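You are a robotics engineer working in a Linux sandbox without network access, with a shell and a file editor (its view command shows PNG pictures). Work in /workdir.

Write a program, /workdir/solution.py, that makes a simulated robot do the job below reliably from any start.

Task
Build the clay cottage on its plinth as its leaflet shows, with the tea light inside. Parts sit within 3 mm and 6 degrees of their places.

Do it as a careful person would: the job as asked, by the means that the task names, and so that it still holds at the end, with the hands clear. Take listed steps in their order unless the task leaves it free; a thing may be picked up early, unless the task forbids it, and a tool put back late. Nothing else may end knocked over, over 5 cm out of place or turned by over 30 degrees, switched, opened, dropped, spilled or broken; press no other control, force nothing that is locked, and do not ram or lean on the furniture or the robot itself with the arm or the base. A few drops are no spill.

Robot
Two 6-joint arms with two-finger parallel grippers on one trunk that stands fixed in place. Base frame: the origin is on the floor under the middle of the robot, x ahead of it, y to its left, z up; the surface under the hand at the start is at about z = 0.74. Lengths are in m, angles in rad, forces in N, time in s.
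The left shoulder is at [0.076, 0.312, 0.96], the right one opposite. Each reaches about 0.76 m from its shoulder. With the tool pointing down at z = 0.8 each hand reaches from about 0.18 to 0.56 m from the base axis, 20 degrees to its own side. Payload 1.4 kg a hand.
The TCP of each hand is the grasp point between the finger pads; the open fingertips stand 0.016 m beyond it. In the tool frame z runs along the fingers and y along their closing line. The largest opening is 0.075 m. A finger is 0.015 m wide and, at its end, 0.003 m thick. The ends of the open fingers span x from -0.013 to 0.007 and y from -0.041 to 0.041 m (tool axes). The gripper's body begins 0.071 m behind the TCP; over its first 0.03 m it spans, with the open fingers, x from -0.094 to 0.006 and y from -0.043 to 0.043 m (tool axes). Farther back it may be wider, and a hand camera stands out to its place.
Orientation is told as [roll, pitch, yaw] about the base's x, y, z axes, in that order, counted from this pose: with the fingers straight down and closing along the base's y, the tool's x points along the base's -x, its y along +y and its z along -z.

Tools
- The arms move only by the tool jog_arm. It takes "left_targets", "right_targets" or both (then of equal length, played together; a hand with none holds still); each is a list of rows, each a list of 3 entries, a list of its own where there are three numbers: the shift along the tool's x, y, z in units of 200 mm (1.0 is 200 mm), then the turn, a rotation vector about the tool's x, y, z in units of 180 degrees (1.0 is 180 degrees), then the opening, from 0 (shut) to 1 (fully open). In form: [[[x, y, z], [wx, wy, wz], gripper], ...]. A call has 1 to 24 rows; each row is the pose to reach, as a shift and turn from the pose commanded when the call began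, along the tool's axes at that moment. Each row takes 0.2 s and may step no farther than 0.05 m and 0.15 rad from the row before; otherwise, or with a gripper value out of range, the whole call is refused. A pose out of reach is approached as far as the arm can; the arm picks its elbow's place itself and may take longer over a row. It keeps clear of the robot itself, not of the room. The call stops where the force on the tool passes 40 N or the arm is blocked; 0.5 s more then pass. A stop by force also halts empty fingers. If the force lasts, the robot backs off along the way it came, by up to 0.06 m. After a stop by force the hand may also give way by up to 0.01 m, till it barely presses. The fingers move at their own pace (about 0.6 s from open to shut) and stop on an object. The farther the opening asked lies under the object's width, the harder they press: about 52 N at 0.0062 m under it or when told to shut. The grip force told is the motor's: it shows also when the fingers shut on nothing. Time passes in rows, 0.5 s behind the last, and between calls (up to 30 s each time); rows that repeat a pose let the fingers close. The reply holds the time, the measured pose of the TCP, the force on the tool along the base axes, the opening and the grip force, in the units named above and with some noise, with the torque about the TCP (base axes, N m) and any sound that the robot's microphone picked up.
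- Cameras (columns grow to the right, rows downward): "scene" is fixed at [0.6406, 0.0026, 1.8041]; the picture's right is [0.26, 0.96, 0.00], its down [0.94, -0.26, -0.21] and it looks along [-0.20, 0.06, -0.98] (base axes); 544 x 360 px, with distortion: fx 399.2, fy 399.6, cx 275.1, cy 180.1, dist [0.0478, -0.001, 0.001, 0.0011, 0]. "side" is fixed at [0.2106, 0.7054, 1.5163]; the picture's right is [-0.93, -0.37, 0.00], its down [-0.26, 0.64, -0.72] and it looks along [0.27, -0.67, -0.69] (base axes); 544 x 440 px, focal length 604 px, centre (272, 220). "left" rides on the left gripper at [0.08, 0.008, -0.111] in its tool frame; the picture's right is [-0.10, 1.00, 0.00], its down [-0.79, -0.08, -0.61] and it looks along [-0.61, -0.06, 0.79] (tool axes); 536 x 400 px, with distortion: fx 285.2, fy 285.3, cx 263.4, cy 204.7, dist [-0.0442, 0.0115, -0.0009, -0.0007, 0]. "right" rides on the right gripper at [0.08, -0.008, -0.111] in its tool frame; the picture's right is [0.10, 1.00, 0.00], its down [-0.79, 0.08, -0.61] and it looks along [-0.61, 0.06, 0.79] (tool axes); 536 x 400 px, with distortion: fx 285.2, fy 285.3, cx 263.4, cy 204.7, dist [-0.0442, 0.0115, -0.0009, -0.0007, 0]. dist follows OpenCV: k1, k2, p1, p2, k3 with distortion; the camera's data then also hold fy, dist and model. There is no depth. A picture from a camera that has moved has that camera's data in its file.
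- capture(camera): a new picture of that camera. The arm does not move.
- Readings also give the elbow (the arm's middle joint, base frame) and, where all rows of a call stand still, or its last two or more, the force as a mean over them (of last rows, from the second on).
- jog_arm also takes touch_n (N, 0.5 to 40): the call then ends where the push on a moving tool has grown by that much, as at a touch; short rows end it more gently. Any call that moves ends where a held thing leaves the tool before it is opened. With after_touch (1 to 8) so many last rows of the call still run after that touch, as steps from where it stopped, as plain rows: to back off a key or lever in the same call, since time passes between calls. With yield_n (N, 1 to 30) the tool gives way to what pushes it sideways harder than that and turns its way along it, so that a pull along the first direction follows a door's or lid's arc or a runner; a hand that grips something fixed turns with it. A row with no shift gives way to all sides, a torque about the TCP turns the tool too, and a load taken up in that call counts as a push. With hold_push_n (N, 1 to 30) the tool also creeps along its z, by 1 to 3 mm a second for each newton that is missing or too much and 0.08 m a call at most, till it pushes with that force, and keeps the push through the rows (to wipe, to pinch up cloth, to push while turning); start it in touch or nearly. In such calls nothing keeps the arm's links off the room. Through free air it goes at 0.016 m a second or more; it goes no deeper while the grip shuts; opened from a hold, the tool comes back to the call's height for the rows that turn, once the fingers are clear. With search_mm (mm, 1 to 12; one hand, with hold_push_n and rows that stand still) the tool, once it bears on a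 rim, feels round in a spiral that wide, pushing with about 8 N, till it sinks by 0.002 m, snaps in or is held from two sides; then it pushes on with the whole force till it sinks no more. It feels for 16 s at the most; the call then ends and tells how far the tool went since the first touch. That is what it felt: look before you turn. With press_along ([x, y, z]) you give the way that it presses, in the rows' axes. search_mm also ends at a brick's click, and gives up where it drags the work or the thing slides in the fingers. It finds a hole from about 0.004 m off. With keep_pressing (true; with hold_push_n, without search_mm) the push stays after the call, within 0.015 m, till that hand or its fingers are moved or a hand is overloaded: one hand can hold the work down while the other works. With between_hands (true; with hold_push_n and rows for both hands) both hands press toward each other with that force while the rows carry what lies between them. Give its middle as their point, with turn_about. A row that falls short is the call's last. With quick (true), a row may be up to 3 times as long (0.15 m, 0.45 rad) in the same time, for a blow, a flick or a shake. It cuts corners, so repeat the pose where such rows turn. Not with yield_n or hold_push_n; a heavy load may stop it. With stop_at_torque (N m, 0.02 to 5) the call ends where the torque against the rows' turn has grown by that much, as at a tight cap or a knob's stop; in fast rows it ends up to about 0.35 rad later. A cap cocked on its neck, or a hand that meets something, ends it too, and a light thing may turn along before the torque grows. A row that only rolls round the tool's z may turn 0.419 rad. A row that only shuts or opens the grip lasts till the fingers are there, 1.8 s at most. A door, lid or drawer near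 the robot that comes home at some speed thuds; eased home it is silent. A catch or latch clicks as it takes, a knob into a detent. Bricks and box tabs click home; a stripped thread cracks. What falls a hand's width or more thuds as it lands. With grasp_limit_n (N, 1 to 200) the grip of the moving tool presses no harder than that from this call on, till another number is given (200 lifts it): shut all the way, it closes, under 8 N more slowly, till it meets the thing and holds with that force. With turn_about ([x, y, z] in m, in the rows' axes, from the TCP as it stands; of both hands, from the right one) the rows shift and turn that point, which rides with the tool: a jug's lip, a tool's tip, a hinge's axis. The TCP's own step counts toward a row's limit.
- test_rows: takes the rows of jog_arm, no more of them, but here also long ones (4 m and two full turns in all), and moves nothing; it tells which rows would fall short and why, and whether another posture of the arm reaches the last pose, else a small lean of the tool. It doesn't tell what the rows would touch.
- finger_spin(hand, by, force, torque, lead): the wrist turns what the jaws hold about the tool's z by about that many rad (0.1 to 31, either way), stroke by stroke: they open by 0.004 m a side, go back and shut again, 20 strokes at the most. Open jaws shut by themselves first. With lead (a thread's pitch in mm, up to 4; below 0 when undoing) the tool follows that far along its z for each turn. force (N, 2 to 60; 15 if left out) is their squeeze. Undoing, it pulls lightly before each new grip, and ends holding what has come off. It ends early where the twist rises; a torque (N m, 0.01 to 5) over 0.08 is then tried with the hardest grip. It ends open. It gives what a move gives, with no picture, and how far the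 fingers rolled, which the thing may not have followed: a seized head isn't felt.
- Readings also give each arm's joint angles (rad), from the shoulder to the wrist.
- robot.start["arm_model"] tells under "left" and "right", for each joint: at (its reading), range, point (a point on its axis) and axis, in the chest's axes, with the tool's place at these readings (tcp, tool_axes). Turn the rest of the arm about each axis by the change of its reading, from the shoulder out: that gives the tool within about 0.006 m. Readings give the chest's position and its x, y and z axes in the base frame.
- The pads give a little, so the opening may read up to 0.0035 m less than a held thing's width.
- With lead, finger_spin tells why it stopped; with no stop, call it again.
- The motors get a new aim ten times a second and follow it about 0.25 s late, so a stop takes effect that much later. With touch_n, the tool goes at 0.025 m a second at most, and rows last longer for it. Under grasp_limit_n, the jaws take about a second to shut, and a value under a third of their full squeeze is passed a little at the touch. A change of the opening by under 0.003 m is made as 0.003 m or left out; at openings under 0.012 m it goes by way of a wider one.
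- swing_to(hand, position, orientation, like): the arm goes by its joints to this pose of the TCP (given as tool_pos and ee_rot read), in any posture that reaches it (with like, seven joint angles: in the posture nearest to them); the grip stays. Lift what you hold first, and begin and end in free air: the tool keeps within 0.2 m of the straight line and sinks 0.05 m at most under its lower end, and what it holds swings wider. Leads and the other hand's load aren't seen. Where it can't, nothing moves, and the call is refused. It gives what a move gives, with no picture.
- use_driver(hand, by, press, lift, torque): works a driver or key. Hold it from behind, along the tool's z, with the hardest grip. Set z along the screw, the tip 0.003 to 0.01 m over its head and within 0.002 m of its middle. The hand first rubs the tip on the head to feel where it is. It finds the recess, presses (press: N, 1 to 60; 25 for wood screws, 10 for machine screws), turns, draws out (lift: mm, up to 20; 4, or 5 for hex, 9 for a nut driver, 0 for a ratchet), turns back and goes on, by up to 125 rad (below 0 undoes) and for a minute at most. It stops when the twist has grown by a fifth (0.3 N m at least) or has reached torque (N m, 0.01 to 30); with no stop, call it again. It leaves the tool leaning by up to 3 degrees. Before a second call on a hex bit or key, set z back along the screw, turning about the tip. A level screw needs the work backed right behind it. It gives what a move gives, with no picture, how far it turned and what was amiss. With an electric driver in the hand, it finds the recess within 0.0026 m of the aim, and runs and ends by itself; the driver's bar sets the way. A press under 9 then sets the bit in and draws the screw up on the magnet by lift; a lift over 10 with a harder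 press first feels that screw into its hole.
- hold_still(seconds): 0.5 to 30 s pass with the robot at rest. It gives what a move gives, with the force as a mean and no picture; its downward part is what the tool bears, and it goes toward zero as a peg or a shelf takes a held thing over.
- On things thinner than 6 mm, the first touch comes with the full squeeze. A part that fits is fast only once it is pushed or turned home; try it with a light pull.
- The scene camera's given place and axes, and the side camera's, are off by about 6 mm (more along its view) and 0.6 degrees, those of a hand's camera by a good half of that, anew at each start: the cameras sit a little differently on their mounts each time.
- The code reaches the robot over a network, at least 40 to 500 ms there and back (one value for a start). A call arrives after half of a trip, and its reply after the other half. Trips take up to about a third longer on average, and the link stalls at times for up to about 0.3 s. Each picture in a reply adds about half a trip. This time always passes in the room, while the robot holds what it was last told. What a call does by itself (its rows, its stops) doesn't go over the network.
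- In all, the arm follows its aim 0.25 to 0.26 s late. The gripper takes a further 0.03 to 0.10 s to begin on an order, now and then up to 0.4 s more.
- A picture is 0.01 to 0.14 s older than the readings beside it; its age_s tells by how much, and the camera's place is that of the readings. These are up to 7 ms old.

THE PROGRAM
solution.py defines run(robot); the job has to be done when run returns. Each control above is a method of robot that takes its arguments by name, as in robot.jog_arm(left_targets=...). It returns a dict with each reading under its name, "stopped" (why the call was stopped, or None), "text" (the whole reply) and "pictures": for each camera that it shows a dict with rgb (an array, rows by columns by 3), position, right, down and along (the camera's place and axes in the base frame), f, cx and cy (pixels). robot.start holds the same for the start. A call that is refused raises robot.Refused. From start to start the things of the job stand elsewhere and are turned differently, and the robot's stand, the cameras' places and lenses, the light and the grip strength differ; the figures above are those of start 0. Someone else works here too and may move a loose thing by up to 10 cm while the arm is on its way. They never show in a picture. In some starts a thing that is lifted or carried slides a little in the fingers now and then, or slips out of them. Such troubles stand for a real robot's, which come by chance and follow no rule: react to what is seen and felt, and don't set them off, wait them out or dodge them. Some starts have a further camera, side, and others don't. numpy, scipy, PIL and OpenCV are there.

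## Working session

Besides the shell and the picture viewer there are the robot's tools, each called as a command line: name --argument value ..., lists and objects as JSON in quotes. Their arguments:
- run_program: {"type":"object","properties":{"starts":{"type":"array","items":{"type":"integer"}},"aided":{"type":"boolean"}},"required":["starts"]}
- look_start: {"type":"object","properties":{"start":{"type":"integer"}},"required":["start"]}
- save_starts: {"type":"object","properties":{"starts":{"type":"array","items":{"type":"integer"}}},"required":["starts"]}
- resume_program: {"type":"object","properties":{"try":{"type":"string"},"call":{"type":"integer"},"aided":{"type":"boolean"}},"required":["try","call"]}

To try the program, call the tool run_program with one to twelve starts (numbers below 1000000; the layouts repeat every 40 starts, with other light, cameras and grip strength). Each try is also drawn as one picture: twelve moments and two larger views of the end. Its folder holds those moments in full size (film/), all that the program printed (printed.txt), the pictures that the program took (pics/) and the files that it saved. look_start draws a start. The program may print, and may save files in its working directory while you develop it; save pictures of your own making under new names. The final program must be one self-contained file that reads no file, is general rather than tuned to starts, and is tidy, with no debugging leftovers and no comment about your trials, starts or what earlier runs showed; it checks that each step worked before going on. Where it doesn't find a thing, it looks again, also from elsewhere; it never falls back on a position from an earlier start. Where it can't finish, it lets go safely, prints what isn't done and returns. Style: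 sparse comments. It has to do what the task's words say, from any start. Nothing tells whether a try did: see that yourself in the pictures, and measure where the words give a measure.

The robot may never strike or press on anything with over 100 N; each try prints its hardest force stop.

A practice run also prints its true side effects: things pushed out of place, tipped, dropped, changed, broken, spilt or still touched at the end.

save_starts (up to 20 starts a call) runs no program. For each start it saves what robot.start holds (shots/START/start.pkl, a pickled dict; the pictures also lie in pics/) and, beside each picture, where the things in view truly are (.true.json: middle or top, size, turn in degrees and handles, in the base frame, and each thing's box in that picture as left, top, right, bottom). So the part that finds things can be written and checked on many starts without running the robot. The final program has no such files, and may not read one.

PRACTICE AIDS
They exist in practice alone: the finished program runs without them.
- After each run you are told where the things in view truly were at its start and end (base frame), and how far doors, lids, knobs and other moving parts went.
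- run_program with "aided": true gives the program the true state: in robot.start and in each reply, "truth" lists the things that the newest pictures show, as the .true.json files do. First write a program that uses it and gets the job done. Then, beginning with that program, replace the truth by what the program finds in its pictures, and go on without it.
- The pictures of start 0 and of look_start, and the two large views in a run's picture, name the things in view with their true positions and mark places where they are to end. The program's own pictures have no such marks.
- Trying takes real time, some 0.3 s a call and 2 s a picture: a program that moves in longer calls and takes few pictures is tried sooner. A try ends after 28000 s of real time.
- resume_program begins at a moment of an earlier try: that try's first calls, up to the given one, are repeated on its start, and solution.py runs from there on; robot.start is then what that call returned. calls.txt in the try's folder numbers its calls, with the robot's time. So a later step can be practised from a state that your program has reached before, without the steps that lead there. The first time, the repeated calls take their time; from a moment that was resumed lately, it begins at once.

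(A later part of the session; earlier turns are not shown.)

```bash
cd /workdir && cat src/e_view.py
```

```text
# ---------------------------------------------------------------- seeing

# Per material: log(red / green) and log(blue / green) against white, and log brightness against the table top.
PALETTE = np.array([(-0.03, 0.04, -2.5, -0.5), (-0.09, -0.22, -0.3, 0.9), (0, 0, -0.1, 1.2), (0.11, -0.2, -0.2, 1.0),
                    (0.55, -0.22, -0.6, 0.9), (-0.5, 0.4, -1.2, 0.6), (0.3, -0.26, -1.2, 0.3), (-0.36, -0.29, -1.4, 0.2),
                    (-0.2, -0.6, -0.7, 0.8), (0.03, -0.04, -0.7, 0.6), (0.22, -0.55, -0.3, 1.0), (-0.01, -0.06, -0.4, 1.2), (-0.17, -0.04, -0.7, 0.4)])


class Match:
    """How well a body's model agrees with a picture."""

    def __init__(self, edges=0, worth=0.0, fit=0.0, pixels=0, fill=0.0):
        self.edges, self.worth, self.fit, self.pixels, self.fill = edges, worth, fit, pixels, fill

    @property
    def good(self):
        return self.edges >= 12 and self.fit > 0.55 and (self.fill > 0.4 or self.pixels < 30)

    @property
    def absent(self):
        return self.edges >= 40 and self.pixels > 150 and not self.good


def support(found):
    """The length of edges that agree, beyond what chance would give."""
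    return sum(match.worth * (match.fit - 0.35) for match in found.values() if match.good)


class Trace:
    """A body's edge samples in a picture. Twists are motions of the body along the camera's axes."""

    def __init__(self, view, body):
        self.view, self.body, self.twist, self.fit = view, body, np.zeros(6), 0.0
        i, self.normal, *self.sides, self.worth = view.outline(body)
        to_camera = inv(view.camera.T)
        self.X = app(to_camera @ body.T, body.model.points[i])
        self.uv = view.lens.pixel(self.X)
        self.D = adjoint(to_camera) @ (body.jacobian() - view.camera.jacobian())
        self.prior = self.D @ body.filter.P @ self.D.T
        J = self.motion(self.X)
        self.doubt = np.percentile(np.sqrt(((J @ self.prior) * J).sum(1).clip(0)), 90) if len(i) else 0
        self.reach = np.ceil(np.clip(3 * self.doubt + 1.5, 3, 45))

    def edges(self):
        offset, weight = self.view.crossings(self.uv, self.normal, self.reach, *self.sides)
        if self.body not in self.view.screens:
            weight = weight * ~self.view.lens.pick(self.view.hidden, self.uv[:, None] + offset[..., None] * self.normal[:, None])
        return offset, weight

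    def motion(self, X):
        """How far, in pixels, a twist moves the samples along their normals."""
        along = self.normal * self.view.lens.f
        g = np.c_[along / X[:, 2:], -(along * X[:, :2]).sum(1) / X[:, 2] ** 2]
        return np.c_[g, np.cross(X, g)]

    def expected(self):
        return ((self.view.lens.pixel(app(exp(self.twist), self.X)) - self.uv) * self.normal).sum(1)

    def votes(self, shifts, width):
        step = 1 + len(self.uv) // 200
        offset, weight, normal, worth = (values[::step] for values in (*self.edges, self.normal, self.worth))
        return (weight * np.exp(-0.5 * ((offset - (shifts @ normal.T)[..., None]) / width) ** 2)).max(2) @ worth * step

    def equations(self, width, expected=None):
        """The information and the pull of the edges that lie about where they are expected."""
        (offset, weight), now = self.edges, self.expected()
        odds = weight * np.exp(-0.5 * ((offset - (now if expected is None else expected)[:, None]) / width) ** 2)
        odds /= odds.sum(1, keepdims=True) + 0.08
        trust, J = odds.sum(1), self.motion(app(exp(self.twist), self.X))
        weighted = J.T * (trust * self.worth / (0.8 * width) ** 2)
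        return weighted @ J, weighted @ ((odds * offset).sum(1) / trust.clip(1e-9) - now + J @ self.twist)

    def softened(self, width, expected=None, coarse=False):
        """The same, allowing for the model's own errors."""
        information, pull = self.equations(width, expected)
        about = adjoint(pose(self.X.mean(0)))
        floor = about @ np.diag(np.square(spread(0.08, 0.08) * (1 + 3 * self.X[:, 2].mean()) * (4 if coarse else 1))) @ about.T
        soften = np.linalg.inv(np.eye(6) + information @ floor) / (6 if coarse else 1)
        return soften @ information, soften @ pull

    def judge(self, tolerance):
        offset, weight = self.edges
        self.fit = ((weight > 0.15) & (np.abs(offset - self.expected()[:, None]) < tolerance)).any(1) @ self.worth / self.worth.sum()
        if self.twist @ np.linalg.solve(self.prior + 1e-12 * np.eye(6), self.twist) > 45:
            self.fit = min(self.fit, 0.3)


class View:
    """One picture, and the bodies that are expected in it."""

    def __init__(self, camera, picture, bodies, screens):
        self.camera, self.bodies, self.screens = camera, bodies, screens
        self.lens = Lens(picture)
        self.image = picture['rgb'].astype(np.float32)
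        self.grid = np.stack(np.meshgrid(np.arange(self.lens.w), np.arange(self.lens.h)), -1).astype(np.float32)
        self.flat = cv2.GaussianBlur(self.lens.sample(self.image, self.grid), (0, 0), 0.7)
        self.found, self.shown, self.drawn = collections.defaultdict(Match), [], []
        self.refresh()
        self.balance()

    def refresh(self):
        """Draws the bodies anew if any of them has moved."""
        shown, to_camera = [b for b in self.bodies + self.screens if b.known], inv(self.camera.T)
        drawn = [to_camera @ b.T for b in shown]
        if shown == self.shown and np.allclose(drawn, self.drawn, atol=1e-6):
            return
        self.shown, self.drawn = shown, drawn
        self.near, self.item, self.face = draw(self.lens, [(b.model, T) for b, T in zip(self.shown, self.drawn)])
        self.farthest = cv2.erode(self.near, np.ones((3, 3)))
        self.mat = np.full(self.item.shape, -1, np.int8)
        self.shade = np.ones(self.item.shape, np.float32)
        self.areas = np.bincount(self.item.ravel() + 1, minlength=len(shown) + 1)[1:]
        for k in np.flatnonzero(self.areas):
            body, here = shown[k], self.item == k
            self.mat[here] = body.model.mats[self.face[here]]
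            self.shade[here] = self.shading(body)[self.face[here]]
        self.hidden = cv2.dilate(np.uint8(self.mat == DARK), np.ones((7, 7))) > 0

    @staticmethod
    def shading(body):
        return (0.7 + 0.3 * body.model.normals @ body.T[2, :3]) * np.where(body.model.sunk, 0.6, 1)

    def ground(self, uv, height):
        rays = self.lens.ray(uv) @ self.camera.T[:3, :3].T
        eye = self.camera.T[:3, 3]
        return eye + rays * ((height - eye[2]) / np.minimum(rays[..., 2:], -1e-6))

    @staticmethod
    def tones(rgb):
        level = np.log(rgb.clip(0) + 8)
        return np.stack([level[..., 0] - level[..., 1], level[..., 2] - level[..., 1], level.max(-1)], -1)

    def balance(self):
        """Takes the camera's colour cast and exposure from the bare table top."""
        x, y, _ = np.moveaxis(self.ground(self.grid[::4, ::4], TABLE), -1, 0)
        bare = (self.item[::4, ::4] < 0) & (x > 0.2) & (x < 0.8) & (np.abs(y) < 0.42)
        tones = self.tones(self.flat[::4, ::4][bare])
        cloth = getattr(self.camera, 'cloth', np.array([-0.14, -0.11, 5.0]))
        for width in 0.08, 0.06, 0.04, 0.04:
            weight = np.exp(-0.5 * (norm(tones[:, :2] - cloth[:2]) / width) ** 2) * (tones[:, 2] > 4.4) * (tones[:, 2] < 5.4)
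            cloth = (weight @ tones + 50 * cloth) / (weight.sum() + 50)
        self.camera.cloth = cloth
        self.neutral = np.float32(cloth - (*PALETTE[CLOTH, :2], 0))

    def balanced(self, rgb):
        """Tones without the cast, which itself fades in the highlights."""
        return self.tones(rgb) - self.neutral * (1 - ((rgb[..., 1:2] - 200) / 55).clip(0, 1) * np.float32((0.8, 0.8, 0)))

    def likeness(self, rgb, mat, lenient=1.0):
        """From 0 to 1, how much colours look like a material, be it pale with light or deep in shade."""
        tone, proto = self.balanced(rgb), np.float32(PALETTE[mat])
        hue, size = proto[..., :2], norm(proto[..., :2])
        depth = ((tone[..., :2] * hue).sum(-1) / (size ** 2 + 1e-6)).clip(0.65, 1.6)
        miss = norm(tone[..., :2] - depth[..., None] * hue) / (0.04 + 0.13 * size)
        stray = (tone[..., 2] - tone[..., 2].clip(proto[..., 2], proto[..., 3])) / 0.2
        glare = ((rgb.min(-1) - 225) / 20).clip(0, 1) * (size < 0.1) * (proto[..., 3] > 1)
        return np.maximum(np.exp(-0.5 * (miss ** 2 + (stray / lenient ** 2) ** 2) / lenient ** 2), glare)

    def outline(self, body):
        """The body's edge samples that should show, with the side on which its face lies and what lies beyond."""
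        k = self.shown.index(body)
        model, T, lens = body.model, self.drawn[k], self.lens
        X = app(T, model.points)
        front = ((model.normals @ T[:3, :3].T)[model.sides] * X[:, None]).sum(2) < 0
        uv = lens.pixel(X)
        along = lens.pixel(X + model.spacing * model.tangents @ T[:3, :3].T) - uv
        length = norm(along).clip(1e-9)
        normal = np.c_[along[:, 1], -along[:, 0]] / length[:, None] * np.where(front[:, :1], 1, -1)
        face = np.where(front[:, 0], model.sides[:, 0], model.sides[:, 1])
        ok = (front[:, 0] != front[:, 1]) | (front.all(1) & model.sharp)
        ok &= lens.inside(uv, 5) & (X[:, 2] > 0.02) & (length > 0.25 * model.spacing * lens.f[0] / X[:, 2].clip(0.02))
        ok &= lens.pick(self.farthest, uv) < 1 / (X[:, 2] * 0.985).clip(0.01)
        ok &= lens.pick(self.mat, uv + 1.6 * normal) == model.mats[face]
        beyond = lens.pick(self.mat, uv - 1.6 * normal)
        if body in self.screens:
            ok &= (beyond != DARK) & (model.points[:, 2] > -0.05) & (uv[:, 1] < 0.71 * lens.h)
        else:
            ok &= ~lens.pick(self.hidden, uv)
        contrast = np.log(self.shading(body)[face] / lens.pick(self.shade, uv - 1.6 * normal))
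        crease = beyond == model.mats[face]
        ok &= ~crease | (np.abs(contrast) > 0.2)
        i = np.flatnonzero(ok)
        return i, normal[i], model.mats[face[i]], beyond[i], contrast[i], np.minimum(length[i] / 6, 1) * np.where(crease[i], 0.6, 1)

    def crossings(self, uv, normal, reach, mat, beyond, contrast):
        """Along each normal: the offsets of the likeliest edges in the picture, and their weights."""
        steps = np.arange(-reach - 2.5, reach + 2.6, 0.5)
        lines = uv[:, None] + steps[:, None] * normal[:, None]
        profile = np.mean([self.lens.sample(self.image, lines + w * normal[:, None, ::-1] * (1, -1)) for w in (-1.2, 0, 1.2)], 0)
        slope = gaussian_filter1d(profile, 1.3, axis=1, order=1) * 2
        strength = norm(slope)
        peak = np.zeros_like(strength)
        peak[:, 4:-4] = strength[:, 4:-4] * (strength[:, 4:-4] > strength[:, 3:-5]) * (strength[:, 4:-4] >= strength[:, 5:-3])
        j = np.argsort(-peak, 1)[:, :3 + int(reach) // 5].clip(4, len(steps) - 5)
        row = np.arange(len(uv))[:, None]
        a, b, c = strength[row, j - 1], strength[row, j], strength[row, j + 1]
        offset = steps[j] + 0.25 * ((a - c) / np.minimum(a - 2 * b + c, -1e-6)).clip(-2, 2)
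        inner, outer = (self.likeness(profile[row, j + o], mat[:, None], 1.7) for o in (4, -4))
        polarity = slope[row, j].sum(2) * np.sign(contrast)[:, None] > 0
        darker = profile[row, j + np.where(contrast > 0, -4, 4)[:, None]].max(2) < 0.6 * profile[row, j + np.where(contrast > 0, 4, -4)[:, None]].max(2)
        crease = polarity * np.maximum(inner, outer) * np.maximum(np.minimum(inner, outer), 0.7 * darker)
        border = inner * (1.05 - outer / (outer + inner + 1e-3) * 1.6).clip(0.1, 1)
        weight = np.where((mat == beyond)[:, None], crease, border) * ((peak[row, j] - 3) / 8).clip(0, 1)
        return offset, weight

    def align(self, traces, coarse=False):
        """Draws the models onto the picture's edges together. The filter is told of those that agree, which are returned."""
        filter, starts, widths = self.camera.filter, [None] * len(traces), [max(trace.doubt, 0.8) for trace in traces]
        if coarse:
            reach = max(trace.reach for trace in traces)
            shifts, width = np.array(list(itertools.product(np.linspace(-reach, reach, 21), repeat=2))), max(reach / 8, 1.5)
            shift = shifts[np.argmax(sum(trace.votes(shifts, width) for trace in traces) * np.exp(-0.1 * (norm(shifts) / reach) ** 2))]
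            starts, widths = [trace.normal @ shift for trace in traces], [1.5 * width] * len(traces)
        D = np.concatenate([trace.D for trace in traces])
        prior, finest = D @ filter.P @ D.T, 1.0 if coarse else 0.7
        for widths in np.geomspace(widths, finest, 9):
            informations, pulls = zip(*map(Trace.softened, traces, widths, starts))
            twists = prior @ np.linalg.solve(np.eye(len(D)) + block_diag(*informations) @ prior, np.concatenate(pulls))
            for trace, twist in zip(traces, twists.reshape(-1, 6)):
                trace.twist = twist
            starts = [None] * len(traces)
        for trace in traces:
            trace.judge(1.6 if coarse else 1.1)
        agreeing = [trace for trace in traces if trace.fit > (0.4 if coarse else 0.55)]
        if agreeing:
            informations, pulls = zip(*[trace.softened(finest, None, coarse) for trace in agreeing])
            filter.update(np.concatenate([trace.D for trace in agreeing]), block_diag(*informations), np.concatenate(pulls))
        return agreeing

    def fill(self, body):
        """How many pixels the body should cover, and the share of them that have its colours."""
        here = cv2.erode(np.uint8(self.item == self.shown.index(body)), np.ones((3, 3))) > 0
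        rows, columns = np.nonzero(here & (~self.hidden | (body in self.screens)) & (self.shade > 0.5))
        if not len(rows):
            return 0, 0.0
        few = np.s_[rows[::1 + len(rows) // 800], columns[::1 + len(rows) // 800]]
        return len(rows), np.mean(self.likeness(self.flat[few], self.mat[few], 1.5) > 0.25)

    def match(self, bodies):
        """Fits bodies to the picture: coarsely, one group after another, while their places are in doubt, then all at once."""
        before, rounds, drawn, lost = self.camera.filter.state(), collections.Counter(), set(), []
        while True:
            self.refresh()
            traces = [Trace(self, body) for body in bodies if body not in [trace.body for trace in lost] and self.pixels(body)]
            traces = [trace for trace in traces if len(trace.uv) >= 12]
            groups = collections.defaultdict(list)
            for trace in traces:
                if trace.reach > 7 and rounds[trace.body] < 2:
                    groups[trace.body.root].append(trace)
            if not groups:
                break
            group = max(groups.values(), key=lambda group: sum(trace.worth.sum() for trace in group))
            rounds.update(trace.body for trace in group)
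            agreeing = self.align(group, coarse=True)
            drawn.update(trace.body for trace in agreeing)
            lost += [] if agreeing else group
        if traces:
            self.align(traces)
        found = {trace.body: Match(len(trace.uv), trace.worth.sum(), trace.fit, *self.fill(trace.body)) for trace in traces + lost}
        misled = [body for body in drawn if body in found and not found[body].good]
        if misled:
            self.camera.filter.restore(before)
            found.update(self.match([body for body in bodies if body not in misled]))
        return found

    def explain(self, bodies, suspects, enough=0.8):
        """Fits bodies, and tries for each suspect that fits poorly the changes that are given for it, each with the proof that it needs."""
        filter = self.camera.filter
        before = filter.state()
        best, after = self.match(bodies), filter.state()
        for group, changes in suspects:
            kept, bar = before, 0
            for proof, change in changes:
                matches = [best[body] for body in group if body in best]
                worth = sum(match.worth for match in matches)
                if sum(match.edges for match in matches) < 20 or sum(match.worth * match.fit for match in matches) > enough * worth:
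                    break
                filter.restore(before)
                change()
                changed, found = filter.state(), self.match(bodies)
                needed = proof * max(0.12 * worth, 6)
                if support(found) - needed > support(best) - bar:
                    best, after, kept, bar = found, filter.state(), changed, needed
            before = kept
        filter.restore(after)
        self.found.update(best)

    def pixels(self, body):
        return self.areas[self.shown.index(body)] if body in self.shown else 0

    def cloth(self):
        red, blue, _ = np.moveaxis(self.balanced(self.flat), -1, 0)
        return (self.likeness(self.flat, CLOTH, 1.3) > 0.3) & (red < -0.11) & (red < blue - 0.06)

    def table_top(self):
        """The outline of the table, as far as the picture shows it."""
        _, labels, stats, _ = cv2.connectedComponentsWithStats(cv2.morphologyEx(np.uint8(self.cloth()), cv2.MORPH_OPEN, np.ones((3, 3))))
        areas = stats[1:, cv2.CC_STAT_AREA]
        rows, columns = np.nonzero(np.isin(labels, 1 + np.flatnonzero(areas > 0.08 * areas.max())))
        points = self.ground(np.c_[columns, rows], TABLE)[:, :2]
        points = points[norm(points) < 1.3]
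        return points[ConvexHull(points).vertices]

    def over(self, outline):
        """The pixels in which the inside of an outline on the table would show."""
        equations = ConvexHull(outline).equations
        coarse = (self.ground(self.grid[::2, ::2], TABLE)[..., :2] @ equations[:, :2].T + equations[:, 2]).max(-1) < 0
        return cv2.resize(np.uint8(coarse), None, fx=2, fy=2, interpolation=cv2.INTER_NEAREST)[:self.lens.h, :self.lens.w] > 0

    def search(self, group, attitudes, unseen, floor):
        """Tries a group of models in each attitude on each patch of its main colour. Returns the best score and pose."""
        model = group[0][0]
        main, pad = model.mats[0], 300
        mats = {mat for member, _ in group for mat in member.mats}
        like = {mat: self.likeness(self.flat, mat, 1.15 if mat == main else 1.6) for mat in mats}
        patches = cv2.morphologyEx(np.uint8((like[main] > 0.4) & ~unseen), cv2.MORPH_CLOSE, np.ones((3, 3)))
        level = np.log(self.flat.max(-1) + 8)
        like['sunk'] = ((cv2.dilate(level, np.ones((7, 7))) - level) / 0.5).clip(0, 1)
        like['around'] = 0.4 * like[main] + 0.5 * (1 - self.likeness(self.flat, CLOTH, 2)) * (self.item < 0)
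        like = {key: np.pad(np.float32(np.where(unseen, 0.3, image)), pad, constant_values=0.3) for key, image in like.items()}
        _, _, stats, centres = cv2.connectedComponentsWithStats(patches)
        to_camera, best = inv(self.camera.T), (0.0, None)
        for (_, _, width, height, area), centre in zip(stats[1:], centres[1:]):
            ground = floor(self.ground(centre, TABLE + 0.015))
            size = model.radius * self.lens.f[0] / app(to_camera, self.ground(centre, ground))[2]
            if not max(0.2 * size ** 2, 12) < area < 12 * size ** 2:
                continue
            reach = int(min(0.5 * size + 0.5 * max(max(width, height) - 2 * size, 0) + 3, 90))
            for R in attitudes:
                verts = model.verts @ R.T
                lift = ground - verts[:, 2].min()
                middle = pose(R=R) @ pose(model.middle * (1, 1, 0))
                middle[2, 3] = verts[:, 2].mean()
                T = pose(self.ground(centre, lift + middle[2, 3]) - middle[:3, 3], R)
                score, shift = self.correlate([(m, to_camera @ T @ local) for m, local in group], like, pad, reach)
                if score > best[0]:
                    uv = self.lens.pixel(app(to_camera, T[:3, 3]))
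                    best = score, pose(self.ground(uv + shift, T[2, 3]), R)
        return best

    def correlate(self, items, like, pad, reach):
        """The best shift of a drawing on the maps of likeness, and its score."""
        _, item, face = draw(self.lens, items)
        x, y, w, h = cv2.boundingRect(np.uint8(item >= 0))
        if np.sum(item >= 0) < 40:
            return 0.0, None
        rim = int(np.clip(0.06 * max(w, h), 4, 12))
        item, face = (np.pad(image[y:y + h, x:x + w], rim, constant_values=-1) for image in (item, face))
        mat, sunk = np.full(item.shape, -1), np.zeros(item.shape, bool)
        for k, (model, _) in enumerate(items):
            mat[item == k], sunk[item == k] = model.mats[face[item == k]], model.sunk[face[item == k]]
        masks = {'sunk': sunk, **{key: (mat == key) & ~sunk for key in np.unique(mat[mat >= 0])}}
        window = np.s_[y + pad - rim - reach:y + pad + h + rim + reach, x + pad - rim - reach:x + pad + w + rim + reach]

        def mean(key, mask):
            return cv2.matchTemplate(like[key][window], np.float32(mask), cv2.TM_CCORR) / max(mask.sum(), 1)

        weights = {key: np.sqrt(mask.sum()) * (0.4 if key == 'sunk' else 1) for key, mask in masks.items() if mask.sum() > 16}
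        score = sum(weight * mean(key, masks[key]) for key, weight in weights.items()) / max(sum(weights.values()), 1)
        inner, outer = (cv2.dilate(np.uint8(item >= 0), np.ones((2 * r + 1,) * 2)) for r in (1, rim))
        _, top, _, at = cv2.minMaxLoc(np.float32(score - mean('around', outer - inner)))
        return top, np.array(at) - reach

    def blobs(self, unseen, width):
        """Patches on the table of at least that width: their outlines, and the shares of white and of dark in them."""
        size = 2 * int(width / 2 * self.lens.f[0] / (self.camera.T[2, 3] - TABLE)) + 1
        other = np.uint8(~self.cloth() & ~unseen)
        other = cv2.morphologyEx(other, cv2.MORPH_CLOSE, np.ones((3, 3)))
        count, labels = cv2.connectedComponents(cv2.morphologyEx(other, cv2.MORPH_OPEN, cv2.getStructuringElement(cv2.MORPH_ELLIPSE, (size, size))))
        for k in range(1, count):
            rows, columns = np.nonzero(labels == k)
            points = np.float32(self.ground(np.c_[columns, rows], TABLE)[:, :2] / MM)
            outline = cv2.approxPolyDP(cv2.convexHull(points), 3, True)[:, 0]
            if len(outline) > 2:
                yield outline, *(np.mean(self.likeness(self.flat[rows, columns], mat, 1.5) > 0.4) for mat in (WHITE, DARK))

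    def leaflets(self, unseen):
        """Wedges for the leaflets, which lean back from a foot that faces the robot."""
        cloth = self.cloth()
        for outline, white, _ in self.blobs(unseen, 0.07):
            if white < 0.45 or cv2.contourArea(outline) < 6000:
                continue
            sides = np.roll(outline, -1, 0) - outline
            k = np.argmax(-sides[:, 1] * (sides[:, 1] / norm(sides)) ** 4)
            T = spot(*outline[k], TABLE / MM, np.arctan2(sides[k, 0], -sides[k, 1]) / DEG)
            x, y, _ = app(inv(T), np.c_[outline * MM, np.full(len(outline), TABLE)]).T / MM
            ends = np.array([y[x < 60].min(), y[x < 60].max()])
            beyond = self.lens.pixel(app(inv(self.camera.T) @ T, np.array([(10, ends[0] - 25, 0), (10, ends[1] + 25, 0)]) * MM))
            hidden = ~(self.lens.inside(beyond, 0) & self.lens.pick(cloth, beyond))
            ends += np.array([-1, 1]) * (10 + hidden * max(420 - np.ptp(ends), 0))
            yield Block(Model().plate([(0, 0), (200, 0), (146, 265), (140, 265)], np.ptp(ends), WHITE).done(100, 25), T @ spot(0, ends.mean(), 0))

    def clutter(self, unseen, width):
        """Blocks for whatever else stands on the table; dark and white things are taken for tall ones."""
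        return [Block(Model().prism(outline, 0, 75 if max(white, dark) > 0.4 else 35, CLOTH).done(100, 20), pose((0, 0, TABLE)))
                for outline, white, dark in self.blobs(unseen, width)]
```

```bash
cd /workdir && ls runs | tail -30; ls runs/020_start4 runs/015_start11 | head -40; ls exp old; sed -n 1,148p src/b_geo.py
```

```text
013_start28
013_start38
013_start39
013_start4
014_start0
014_start2
014_start4
015_start0
015_start1
015_start10
015_start11
015_start28
015_start3
015_start39
015_start5
015_start6
015_start7
015_start8
015_start9
016_start1
016_start38
016_start4
016_start6
017_start4
017_start6
018_start4
019_start4
020_start4
020_start47
021_start4
runs/015_start11:
calls.txt
film
film.png
log.pkl
log.txt
pics
printed.txt
solution.py

runs/020_start4:
calls.txt
ctl.pkl
film
film.png
log.pkl
log.txt
pics
printed.txt
solution.py
exp:
e1.py
e2.py
e3.py
e4.py
e5.py
e6.py
e7.py
e8.py
truth38.py

old:
c_kit_v1.py
geo.py


# ---------------------------------------------------------------- solids and drawing

class Model:
    """Flat-faced solids, given in millimetres, with sample points along their edges."""

    def __init__(self):
        self.verts, self.faces, self.mats, self.sunk, self.solids = [], [], [], [], []

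    def _ring(self, poly, z, T):
        poly = np.array(poly, float)
        if np.sum(poly[:, 0] * np.roll(poly[:, 1], -1) - poly[:, 1] * np.roll(poly[:, 0], -1)) < 0:
            poly = poly[::-1]
        points = np.c_[poly, np.full(len(poly), z)] * MM
        self.verts += list(points if T is None else app(T, points))
        return list(range(len(self.verts) - len(poly), len(self.verts)))

    def _face(self, loops, mat, sunk=False):
        self.faces.append(loops)
        self.mats.append(mat)
        self.sunk.append(sunk)

    def _band(self, low, high, mat, sunk=False):
        for i in range(len(low)):
            self._face([[low[i - 1], low[i], high[i], high[i - 1]]], mat, sunk)

    def _top(self, ring, z, pockets, mat, T):
        loops = [ring]
        for poly, depth, *island in pockets:
            rim, floor = self._ring(poly, z, T), self._ring(poly, z - depth, T)
            self._band(floor[::-1], rim[::-1], mat, True)
            loops.append(rim[::-1])
            if island:
                foot, head = self._ring(island[0], z - depth, T), self._ring(island[0], z, T)
                self._band(foot, head, mat, True)
                self._face([floor, foot[::-1]], mat, True)
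                self._top(head, z, island[1], mat, T)
            else:
                self._face([floor], mat, True)
        self._face(loops, mat)
        return loops

    def loft(self, sections, mat, holes=(), pockets=(), T=None):
        first = len(self.verts)
        rings = [self._ring(poly, z, T) for poly, z in sections]
        self.solids.append(slice(first, len(self.verts)))
        for low, high in zip(rings, rings[1:]):
            self._band(low, high, mat)
        z0, z1 = sections[0][1], sections[-1][1]
        bottom, top = [rings[0][::-1]], self._top(rings[-1], z1, pockets, mat, T)
        for hole in holes:
            low, high = self._ring(hole, z0, T), self._ring(hole, z1, T)
            self._band(low[::-1], high[::-1], mat, True)
            bottom.append(low)
            top.append(high[::-1])
        self._face(bottom, mat)
        return self

    def prism(self, poly, z0, z1, mat, **features):
        return self.loft([(poly, z0), (poly, z1)], mat, **features)

    def plate(self, outline, thickness, mat, holes=()):
        """An outline in the x-z plane, drawn out along y."""
        return self.prism(outline, -thickness / 2, thickness / 2, mat, holes=holes, T=pose(R=rx(np.pi / 2)))

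    def lathe(self, profile, mat, sides=20, **features):
        return self.loft([(circle(0, 0, r, sides), z) for r, z in profile], mat, **features)

    def done(self, spacing=1.5, grain=4):
        V = self.verts = np.array(self.verts)
        self.mats, self.sunk = np.array(self.mats), np.array(self.sunk)
        normals = np.array([np.cross(V[f[0]], np.roll(V[f[0]], -1, 0)).sum(0) for f in self.faces])
        self.normals = normals / norm(normals)[:, None].clip(1e-15)
        self.anchor = np.array([f[0][0] for f in self.faces])
        owner = {(a, b): k for k, f in enumerate(self.faces) for loop in f for a, b in zip(loop, loop[1:] + loop[:1])}
        rows = []
        for (a, b), k in owner.items():
            if a < b and self.normals[k] @ self.normals[owner[b, a]] < 0.9999:
                n = max(1, round(norm(V[b] - V[a]) / (spacing * MM)))
                rows += [(a, b, k, owner[b, a], (i + 0.5) / n) for i in range(n)]
        rows = np.array(rows)
        self.ends, self.sides, self.share = rows[:, :2].astype(int), rows[:, 2:4].astype(int), rows[:, 4:]
        along = V[self.ends[:, 1]] - V[self.ends[:, 0]]
        self.points = V[self.ends[:, 0]] + self.share * along
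        self.tangents = along / norm(along)[:, None].clip(1e-12)
        self.sharp = (self.normals[self.sides[:, 0]] * self.normals[self.sides[:, 1]]).sum(1) < 0.75
        self.spacing = spacing * MM
        self.middle = (V.min(0) + V.max(0)) / 2
        self.radius = norm(V - self.middle).max()
        self.hulls = [bounding_planes(V[solid]) for solid in self.solids]
        self.skin = np.concatenate([skin(V[solid], grain * MM) for solid in self.solids])
        self.fuzz = 0.6 * max(grain - 4, 0) * MM
        self.bounds = V.min(0) - FAR, V.max(0) + FAR
        return self

    def distances(self, points):
        """About how far points lie outside the solids' convex hulls."""
        found = np.full(len(points), FAR)
        near = np.all((points > self.bounds[0]) & (points < self.bounds[1]), 1)
        for planes in self.hulls if near.any() else ():
            found[near] = np.minimum(found[near], (planes[:, :3] @ points[near].T + planes[:, 3:]).max(0))
        return found


class Block:
    """A solid whose place is taken as given."""
    known = True

    def __init__(self, model, T):
        self.model, self.T = model, T


class Crowd:
    """Solids on a floor, to be kept clear of."""

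    def __init__(self, bodies, floor=TABLE):
        self.solids = [(body.model, inv(body.T)) for body in bodies if body.known]
        self.floor = floor

    def distances(self, points):
        return np.min([points[:, 2] - self.floor] + [model.distances(app(T, points)) for model, T in self.solids], 0)

    def room(self, blocks):
        room = FAR
        for block in blocks:
            points, middle = app(block.T, block.model.skin), app(block.T, block.model.middle)
            room = min(room, points[:, 2].min() - self.floor)
            for model, T in self.solids:
                at = app(T, middle)
                if norm(at - at.clip(*model.bounds)) < block.model.radius:
                    room = min(room, model.distances(app(T, points)).min() - block.model.fuzz)
        return room


def bounding_planes(points):
    normals = np.r_[ConvexHull(points).equations[:, :3], np.eye(3), -np.eye(3)]
    kept = normals[:1]
    for normal in normals:
        if (kept @ normal).max() < 0.995:
            kept = np.r_[kept, [normal]]
    return np.c_[kept, -(points @ kept.T).max(0)]


def skin(points, step):
    """Points that cover a convex hull."""
    hull = ConvexHull(points)
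    found = [points[hull.vertices]]
```

```bash
cd /workdir && cat exp_ins.py | head -120; cat step.py replay.py pv.py rv.py summ.py ins.py oracle.py
```

```text
def _build(j):
    w=j.world;rng=np.random.default_rng(int(abs(w.robot.start['left_tool_pos'][0]+w.robot.start['right_tool_pos'][1])*1e4))
    j.get_bearings=None
    if j.bring_near(j.plinth): pass
    for name in ('wall 1','doorway gable','wall 2')[::1 if rng.random()<0.5 else -1][:2]:
        part=w[name];plan=j.direct_plan(part)
        if plan.cost>5: say('SKIP',name,plan.cost);continue
        j.station(part,plan);j.pick(part,plan);j.focus,j.plan=part,plan
        hand=plan.hand;gable='gable' in name;L=0.038 if gable else 0.028
        say('EXP',name,'pitch',_pit(plan.base.T@plan.leave@plan.take))
        def goal(o): return plan.base.T@plan.leave@o@inv(part.local)
        def at(u,v,z,tip,lean,a,b):
            c=pose((a*L,b*0.004,0));return goal(spot(a*u,b*v,z)@c@pose(R=turn(np.array([-b*lean,a*tip,0])*DEG))@inv(c))
        def where(a,b):
            E=inv(plan.base.T@plan.leave)@part.T;c=np.array([a*L,b*0.004,0]);return (app(E,c)-c)*1e3*(a,b,1),E[2,3]*1e3
        hand.reach(hand.over(goal(spot(0,0,25)),0.006));j.watch(plan,plan.base)
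        hand.lower(goal(spot(0,0,20)));j.watch(plan)
        for k in range(30):
            var=['T','S6','Q','S15','TL','QT'][k%6];a,b=rng.choice([-1,1],2)
            tip=(6 if var[0]!='Q' else 4*(var=='QT')) if gable else 0
            if var=='QT' and not gable: var='S10'
            lean={'S6':6,'S10':10,'S15':15,'TL':6}.get(var,0);u=-3 if tip else 0
            v0={'S6':-2.5,'S10':-2.5,'S15':-3,'TL':-0.7}.get(var,0)
            if hand.tool.solve(at(u,10,8,tip,lean,a,b))[1]<0.03: b=-b
            if hand.tool.solve(at(u,10,8,tip,lean,a,b))[1]<0.03: a=-a
            try:
                hand.go(at(u,v0,16,tip,lean,a,b),step=0.01,mend=0.5*LEVEL);j.watch(plan);P0=w.plinth.T;L0=part.local
                hand.go(at(u,v0,12,tip,lean,a,b),step=0.008,mend=0.5*LEVEL)
                out=[where(a,b)[0].round(1).tolist()]
                if var[0]=='T':
                    bias=0;push=4*(var=='TL')
                    for n,d in enumerate([0,0.6,-0.6,0,1.2,-1.2,0.3,-0.3]):
                        v=v0+d-bias
                        hand.go(*[at(u,v,13,tip,lean,a,b)]*(2*(n>0)),at(u,v,3,tip,lean,a,b),*[at(u,v+push,1,tip,lean,a,b)]*(push>0),step=0.004,mend=0)
                        c=where(a,b)[0];out.append(c[1:].round(1).tolist());bias+=0.4*(c[1]-v-bias)
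                        if c[2]<5.7: break
                elif var[0]=='S':
                    s={'S6':14,'S10':12,'S15':9}[var]
                    hand.go(at(u,v0,3,tip,lean,a,b),at(u,s,1,tip,lean,a,b),step=0.003,mend=0);out.append(where(a,b)[0].round(1).tolist())
                    hand.go(at(u,s/3,0,tip,0,a,b),at(u,0,-1,tip,0,a,b),step=0.005,mend=0);out.append(where(a,b)[0].round(1).tolist())
                else:
                    t0=_T[0];r=hand.robot.jog_arm(**{hand.side+'_targets':[[[0,0,0],[0,0,0],0.0]]*3},hold_push_n=10,search_mm=5,press_along=(-hand.read_pose()[2,:3]).tolist())
                    hand.note(r);hand.order=hand.read_pose();out.append(where(a,b)[0].round(1).tolist())
                    say('  QTEXT %.0fs'%(_T[0]-t0),[l for l in r['text'].splitlines() if not l.startswith(('left','right','chest','t:'))])
                ok=where(a,b)[0][2]<5.7;fin=None
                if ok and tip and where(a,b)[1]>2.5:
                    hand.go(at(u,0,4,tip,0,a,b),at(3,0,4,tip,0,a,b),at(2.5,0,0,tip/2,0,a,b),at(0,0,-4,0,0,a,b),step=0.003,mend=0);fin=round(where(a,b)[1],1)
                part.loosen(PUSHED/2);w.look(hand,[w.plinth])
                say('RES',name[:4],var,ok,'fin',fin,'z %.1f'%where(a,b)[1],out,'slip',mmdeg(L0@inv(part.local)),'pl %.1f'%(norm((w.plinth.T-P0)[:2,3])*1e3))
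                hand.go(raised(hand.T,0.014),step=0.006,mend=0)
            except Trouble as t:
                say('RES trouble',var,t)
                if not hand.held: return
                hand.go(raised(hand.T,0.02),step=0.006,mend=0)
        hand.go(raised(hand.T,0.03),mend=0)
        j.carry(part,j.relay_plan(part))
Job.build=_build
Job.finish=lambda j:None
exec(open('/workdir/replay.py').read())
def step(run,n,show=True):
    j,h,e=load(run,n,'before');w=j.world
    if show: im=overlay(w.view(h),2)
    T0=h.camera.T if h else None;L={t:t.local for t in w.things.values() if t.known};t0=time.time()
    v=w.look(h,[w[x] for x in e['focus'] if x])
    print(n,'%.2fs'%(time.time()-t0),'cam',(log(inv(T0)@h.camera.T)*[1e3,1e3,1e3,57,57,57]).round(1) if h else '',e['focus'])
    for t,m in v.found.items():
        d=log(inv(L[t])@t.local)*[1e3,1e3,1e3,57,57,57]
        print('%14s'%t.name,m.edges,'%.2f %.2f'%(m.fit,m.fill),d.round(1) if np.abs(d).max()>0.5 else '')
    return [im,overlay(v,2)] if show else []
if __name__=='__main__':
    mont(sum([step(glob.glob('/workdir/runs/'+sys.argv[1])[0].split('/')[-1],int(n)) for n in sys.argv[2:]],[]),'/tmp/a.png',2,0.8)
exec(open('/workdir/dev2.py').read())
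for f in ['src/h_plan.py','src/i_job.py']: exec(compile(open('/workdir/'+f).read(),f,'exec'))
class Rep(Still):
    def capture(s,camera): return {'pictures':{camera:s.pic}}
_logs={}
def picfile(run,n):
    fs=sorted(glob.glob(f'/workdir/runs/{run}/pics/*.png'),key=lambda f:(int(f.split('/')[-1].split('_')[0]),f))
    return fs[n-4+len([f for f in fs if '/000_' in f])]
def load(run,n,when='before'):
    """world as it was at picture n of a run; returns job, hand"""
    if run not in _logs: _logs[run]=pickle.load(open(f'/workdir/runs/{run}/log.pkl','rb'))
    e=[x for x in _logs[run] if x['n']==n][0];r=Rep(0);r.pic=loadpic(picfile(run,n))
    r.start['pictures']['scene']=loadpic(f'/workdir/runs/{run}/pics/000_scene.png')
    j=Job(r);w=j.world;st=e[when];w.filter.P=np.float64(e['before']['P']);w.top=st['top']
    tools={'tool%d'%h.s:h.tool for h in w.hands}
    for k,o in enumerate(w.filter.owners):
        if isinstance(o,Frame):
            p,l=st['frames'][o.name+str(k)];o.local=l;o.parent=None if p is None else tools.get(p) or w[p]
    for h,t,(op,held,cl) in zip(w.hands,st['tools'],st['hands']):
        vars(h.tool).update(t);h.opening=op;h.body.model=gripper_at(round(op*1e4));h.held=w[held] if held else None
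        if cl is not None: h.camera.cloth=cl
    return j,{h.side:h for h in w.hands}.get(e['side']),e
def wire(v,blocks,im,scale=2,col=(0,255,255),flip=True):
    if flip: im=im[::-1,::-1].copy()
    for b in blocks:
        V=app(inv(v.camera.T)@b.T,b.model.verts);uv=v.lens.bend(v.lens.pixel(V))
        for a,c in {tuple(x) for x in b.model.ends}:
            if min(V[a,2],V[c,2])>0.03: cv2.line(im,tuple(np.int32((uv[a]+.5)*scale)),tuple(np.int32((uv[c]+.5)*scale)),col,1,cv2.LINE_AA)
    return im[::-1,::-1].copy() if flip else im
# pv.py RUN out cols scale n1 n2 ... : montage of pictures (hand pictures turned upright)
import sys,glob,cv2
from mont import mont
run=glob.glob('/workdir/runs/'+sys.argv[1])[0]
fs=sorted(glob.glob(run+'/pics/*.png'),key=lambda f:(int(f.split('/')[-1].split('_')[0]),f));off=0 if len(glob.glob(run+'/pics/000_*.png'))==4 else 1
ims=[]
for n in sys.argv[5:]:
    f=fs[int(n)-off];im=cv2.imread(f)
    if 'left' in f or 'right' in f: im=im[::-1,::-1].copy()
    cv2.putText(im,'#'+n+f.split('_')[-1][0],(4,16),0,0.55,(0,0,255),2);ims.append(im)
mont(ims,sys.argv[2],int(sys.argv[3]),float(sys.argv[4]))
# rv.py RUN out when n1 n2 ... : overlays of the believed state (before/after) on pictures, cropped round the focus part
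exec(open('/workdir/replay.py').read())
def ov(run,n,when,name=None,half=90,scale=3):
    j,h,e=load(run,n,when);w=j.world;v=w.view(h);im=overlay(v,scale,flip=False)
    if name:
        b=w[name];c=v.lens.bend(v.lens.pixel(app(inv(v.camera.T)@b.T,b.model.middle)))
        x,y=np.clip(c,half,(v.lens.w-half,v.lens.h-half)).astype(int)*scale;im=im[y-half*scale:y+half*scale,x-half*scale:x+half*scale]
    im=im[::-1,::-1].copy() if h else im.copy()
    cv2.putText(im,'#%d %s'%(n,when),(4,16),0,0.55,(0,0,255),2);return im
if __name__=='__main__':
    run=glob.glob('/workdir/runs/'+sys.argv[1])[0].split('/')[-1]
    ims=[ov(run,int(n),sys.argv[3],sys.argv[4] if sys.argv[4]!='-' else None,scale=3 if sys.argv[4]!='-' else 2) for n in sys.argv[5:]]
    mont(ims,sys.argv[2],3 if sys.argv[4]!='-' else 2)
import sys,re,glob
for d in sorted(glob.glob('/workdir/runs/%s*'%sys.argv[1])):
    out=[];first=None;last=0
    for l in open(d+'/log.txt'):
        w=l.split()
        if len(w)<2: continue
        m=re.search(r'#(\d+)',l)
        if m: last=int(m.group(1))
        if w[1]=='IN': out.append('%s%s'%(w[2],'' if w[4]=='1' else ':'+w[4]))
        elif w[1]=='DONE' and w[-1]!='True': out.append('~')
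        elif w[1]=='TROUBLE': out.append('[#%d %s]'%(last,' '.join(w[4:])[4:34]))
        elif w[1] in('SLIDE','FETCH','RELAY','STRAIGHTEN','REFUSED'): out.append(w[1]+'#%d'%last)
        elif w[1]=='TEXT' and w[2]!='None': out.append('STOP#%d'%last)
        elif w[1]=='END': out.append(l.strip())
        elif 'Traceback' in l: out.append('CRASH')
    print(d.split('/')[-1],' '.join(out))
import sys,re,glob
# per insertion: hover -> after push (second camera's estimate)
for d in sorted(glob.glob('/workdir/runs/%s*'%sys.argv[1])):
    cur=None
    for l in open(d+'/log.txt'):
        w=l.split()
        if len(w)<2: continue
        if w[1]=='PLACE': pitch=w[-1]
        if w[1]=='INSERT': cur=[];name=' '.join(w[2:])
        elif cur is not None and 'at[' in l: cur.append([float(x) for x in re.search(r'at\[([^\]]*)',l).group(1).split()])
        elif cur is not None and w[1] in('IN','TROUBLE'):
            if re.search(sys.argv[2],name):
                n=int(sys.argv[3]) if len(sys.argv)>3 else 9
                print(d.split('start')[-1],name,'p',pitch,w[1],' | '.join('%.1f %.1f %.0f y%.1f > %.1f %.1f %.1f'%(*a[:3],a[5],*b[:3]) for a,b in list(zip(cur[1::4],cur[3::4]))[:n]))
            cur=None
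# planning-only dry run: perfect arms, no pictures after the survey
import os;os.environ['OMP_NUM_THREADS']=os.environ['OPENBLAS_NUM_THREADS']='1'
exec(open('dev2.py').read())
for f in ['src/h_plan.py','src/i_job.py']: exec(compile(open('/workdir/'+f).read(),f,'exec'))
cv2.setNumThreads(1)
import traceback
class Dry(Still):
    def __init__(s,n): super().__init__(n);s.t=0;s.looks=0;s.calls=0
def send(h,orders,grips=None,**o):
    r=h.robot;r.calls+=1;r.t+=0.2*len(orders)+0.9
    q,room=h.tool.solve(np.array(orders))
    if room.min()<-0.15: LOG.append('!unreach %.2f'%room.min())
    h.order=orders[-1];h.tool.read(q[-1]);h.grip=(grips or [h.grip])[-1];h.opening=h.grip if h.grip>0 else getattr(h,'expect',0);h.body.model=gripper_at(round(h.opening*1e4));return True
Hand.send=send
class FV:
    def __init__(s,c): s.camera=c;s.found=collections.defaultdict(lambda:Match(100,50,1,500,1))
    def match(s,*a): pass
    def explain(s,*a): pass
def look(w,hand=None,focus=()): w.robot.looks+=1;return FV(hand.camera if hand else w.overhead)
World.look=look
_survey=World.survey
def survey(w):
    q=[h.tool.reading for h in w.hands]
    for h in w.hands: h.tool.read(np.delete(w.robot.start[h.side+'_joint angles'],2))
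    _survey(w)
    for h,a in zip(w.hands,q): h.tool.read(a)
    seen=set();it=titems(w.robot.n)
    for k,T in it:
        if k in('plinth','slotted board','peg board','tea light','roof'):
            n=k if k!='roof' else 'roof 2' if 'roof 1' in seen else 'roof 1';seen.add(n);w[n].put(None,T,STILL)
    for b,sl in STORE.items():
        if b not in seen:
            for k,T in it:
                if k in sl: w[b].put(None,T@inv(sl[k]),STILL)
    w.clutter=[c for c in w.clutter if all(norm((app(c.T,c.model.middle)-w[n].T[:3,3])[:2])>0.09 for n in w.things if w[n].known)]
World.survey=survey
def wrap(name,f):
    g=getattr(Job,name)
    def h(j,*a,**k):
        f(j,*a);return g(j,*a,**k)
    setattr(Job,name,h)
def pit(T): return round(np.arcsin(-T[2,0])*57.3)
def lg(j,part,plan,*a):
    plan.hand.expect=plan.width-0.001
    LOG.append('%s:%s%.1f/%d%s'%(part.name[:3]+part.name[-1],plan.hand.side[0].upper(),plan.cost,pit(part.T@plan.take),'' if plan.leave is None or pit(plan.base.T@plan.leave@plan.take)==pit(part.T@plan.take) else '>%d'%pit(plan.base.T@plan.leave@plan.take)))
wrap('grasp',lg)
wrap('slide',lambda j,t,by:LOG.append('SLIDE %s %s %d'%(t.name[:4],(by[:2]*1e3).round().astype(int).tolist(),by[5]*57.3)))
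wrap('fetch',lambda j,p:LOG.append('FETCH'))
wrap('relay_plan',lambda j,p,*a:LOG.append('RELAY'))
_vp=viewpoint
def viewpoint(w,hands,points,*a,**k):
    h,T=_vp(w,hands,points,*a,**k)
    if 'busy' in k:
        d=(T@h.camera.local)[:3,3]-points.mean(0) if h else None
        if not h or norm(d)>0.42: LOG.append('(w%d,%d)'%(norm(d)*100,np.arcsin(d[2]/norm(d))*57.3) if h else '(NOWATCH)')
    return h,T
_print=print
def print(*a,**k):
    if str(a[0]).startswith('Trying'): LOG.append('!!'+a[0][14:])
    else: _print(*a,**k)
def release(j,hand,*a,_r=Job.release):
    for p in j.parts:
        if p.parent is j.plinth: p.local=min((pl@S for pl in PLACES[p.kind] for S in symmetry(p.kind)),key=lambda T:norm(log(inv(T)@p.local)*[30,30,30,1,1,1]))
        elif p.parent is None and p.known: p.local[2,3]=TABLE
    _r(j,hand,*a)
Job.release=release
if __name__=='__main__':
  for n in eval(sys.argv[1]):
    LOG=[];t0=time.time();r=Dry(n);r.n=n;j=Job(r)
    try: j.get_bearings();j.build();res='OK' if all(map(j.seated,j.parts)) else 'UNSEATED'
    except Trouble as e: res='FAIL '+str(e)
    except Exception: res=traceback.format_exc()
    print(n,res,'cpu %.0f sim %.0f looks %d calls %d'%(time.time()-t0,r.t,r.looks,r.calls),' '.join(LOG),flush=True)
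```

```bash
cd /workdir && grep -n "def _run2" runs/020_start4/solution.py && sed -n '/def _run2/,$p' runs/020_start4/solution.py; grep -n "def _run2" runs/017_start4/solution.py; grep -c . runs/017_start4/log.txt; grep RES runs/016_start*/log.txt | awk '{print $4,$5,$6}' | sort | uniq -c
```

```text
2243:def _run2(robot):
def _run2(robot):
    j=Job(robot);w=j.world
    for h in j.hands: h.park()
    w.survey();rng=w.rng;D=[]
    d=np.array([3,8,7,6,5,4])*1e-3
    for hand,x,pitch in (j.hands[0],0.42,8),(j.hands[1],0.5,30):
        T=tool_pose((x,0.15*hand.s,TABLE+0.13),0.5,pitch*DEG);hand.reach(T,0.03);base=hand.order
        for k in range(130):
            goal=moved(base,rng.uniform(-1,1,6)*spread((6,6,14),2)) if k%3==0 else raised(goal,-0.006) if k%3==1 else goal
            q0=hand.tool.reading;q=solve_joints(hand.s,goal);c=(0,1,0.7,1.0)[k//3%4]
            qc=q+c*d*((q-q0)/(0.3*d)).clip(-1,1)
            hand.send(hand.towards([links(hand.s,qc)[-1]],0.008))
            D.append(dict(s=hand.s,k=k,c=c,goal=goal,q0=q0,q=q,qc=qc,q1=hand.tool.reading));pickle.dump(D,open('ctl.pkl','wb'))
        hand.park()
_run=_run2
_J[0]=type('J',(),dict(parts=[]))
Job.__init__=_init
2243:def _run2(robot):
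65
      1 Q False fin
      1 QT False fin
      1 S15 False fin
      1 TL False fin
      4 door Q True
      1 door QT False
      3 door QT True
      4 door S15 True
      3 door S6 False
      2 door S6 True
      1 door T False
      4 door T True
      4 door TL True
      1 trouble S10 the
      3 wall Q False
     17 wall Q True
      2 wall S10 False
     17 wall S10 True
      2 wall S15 False
     18 wall S15 True
      2 wall S6 False
     18 wall S6 True
      2 wall T False
     18 wall T True
      2 wall TL False
     18 wall TL True
```

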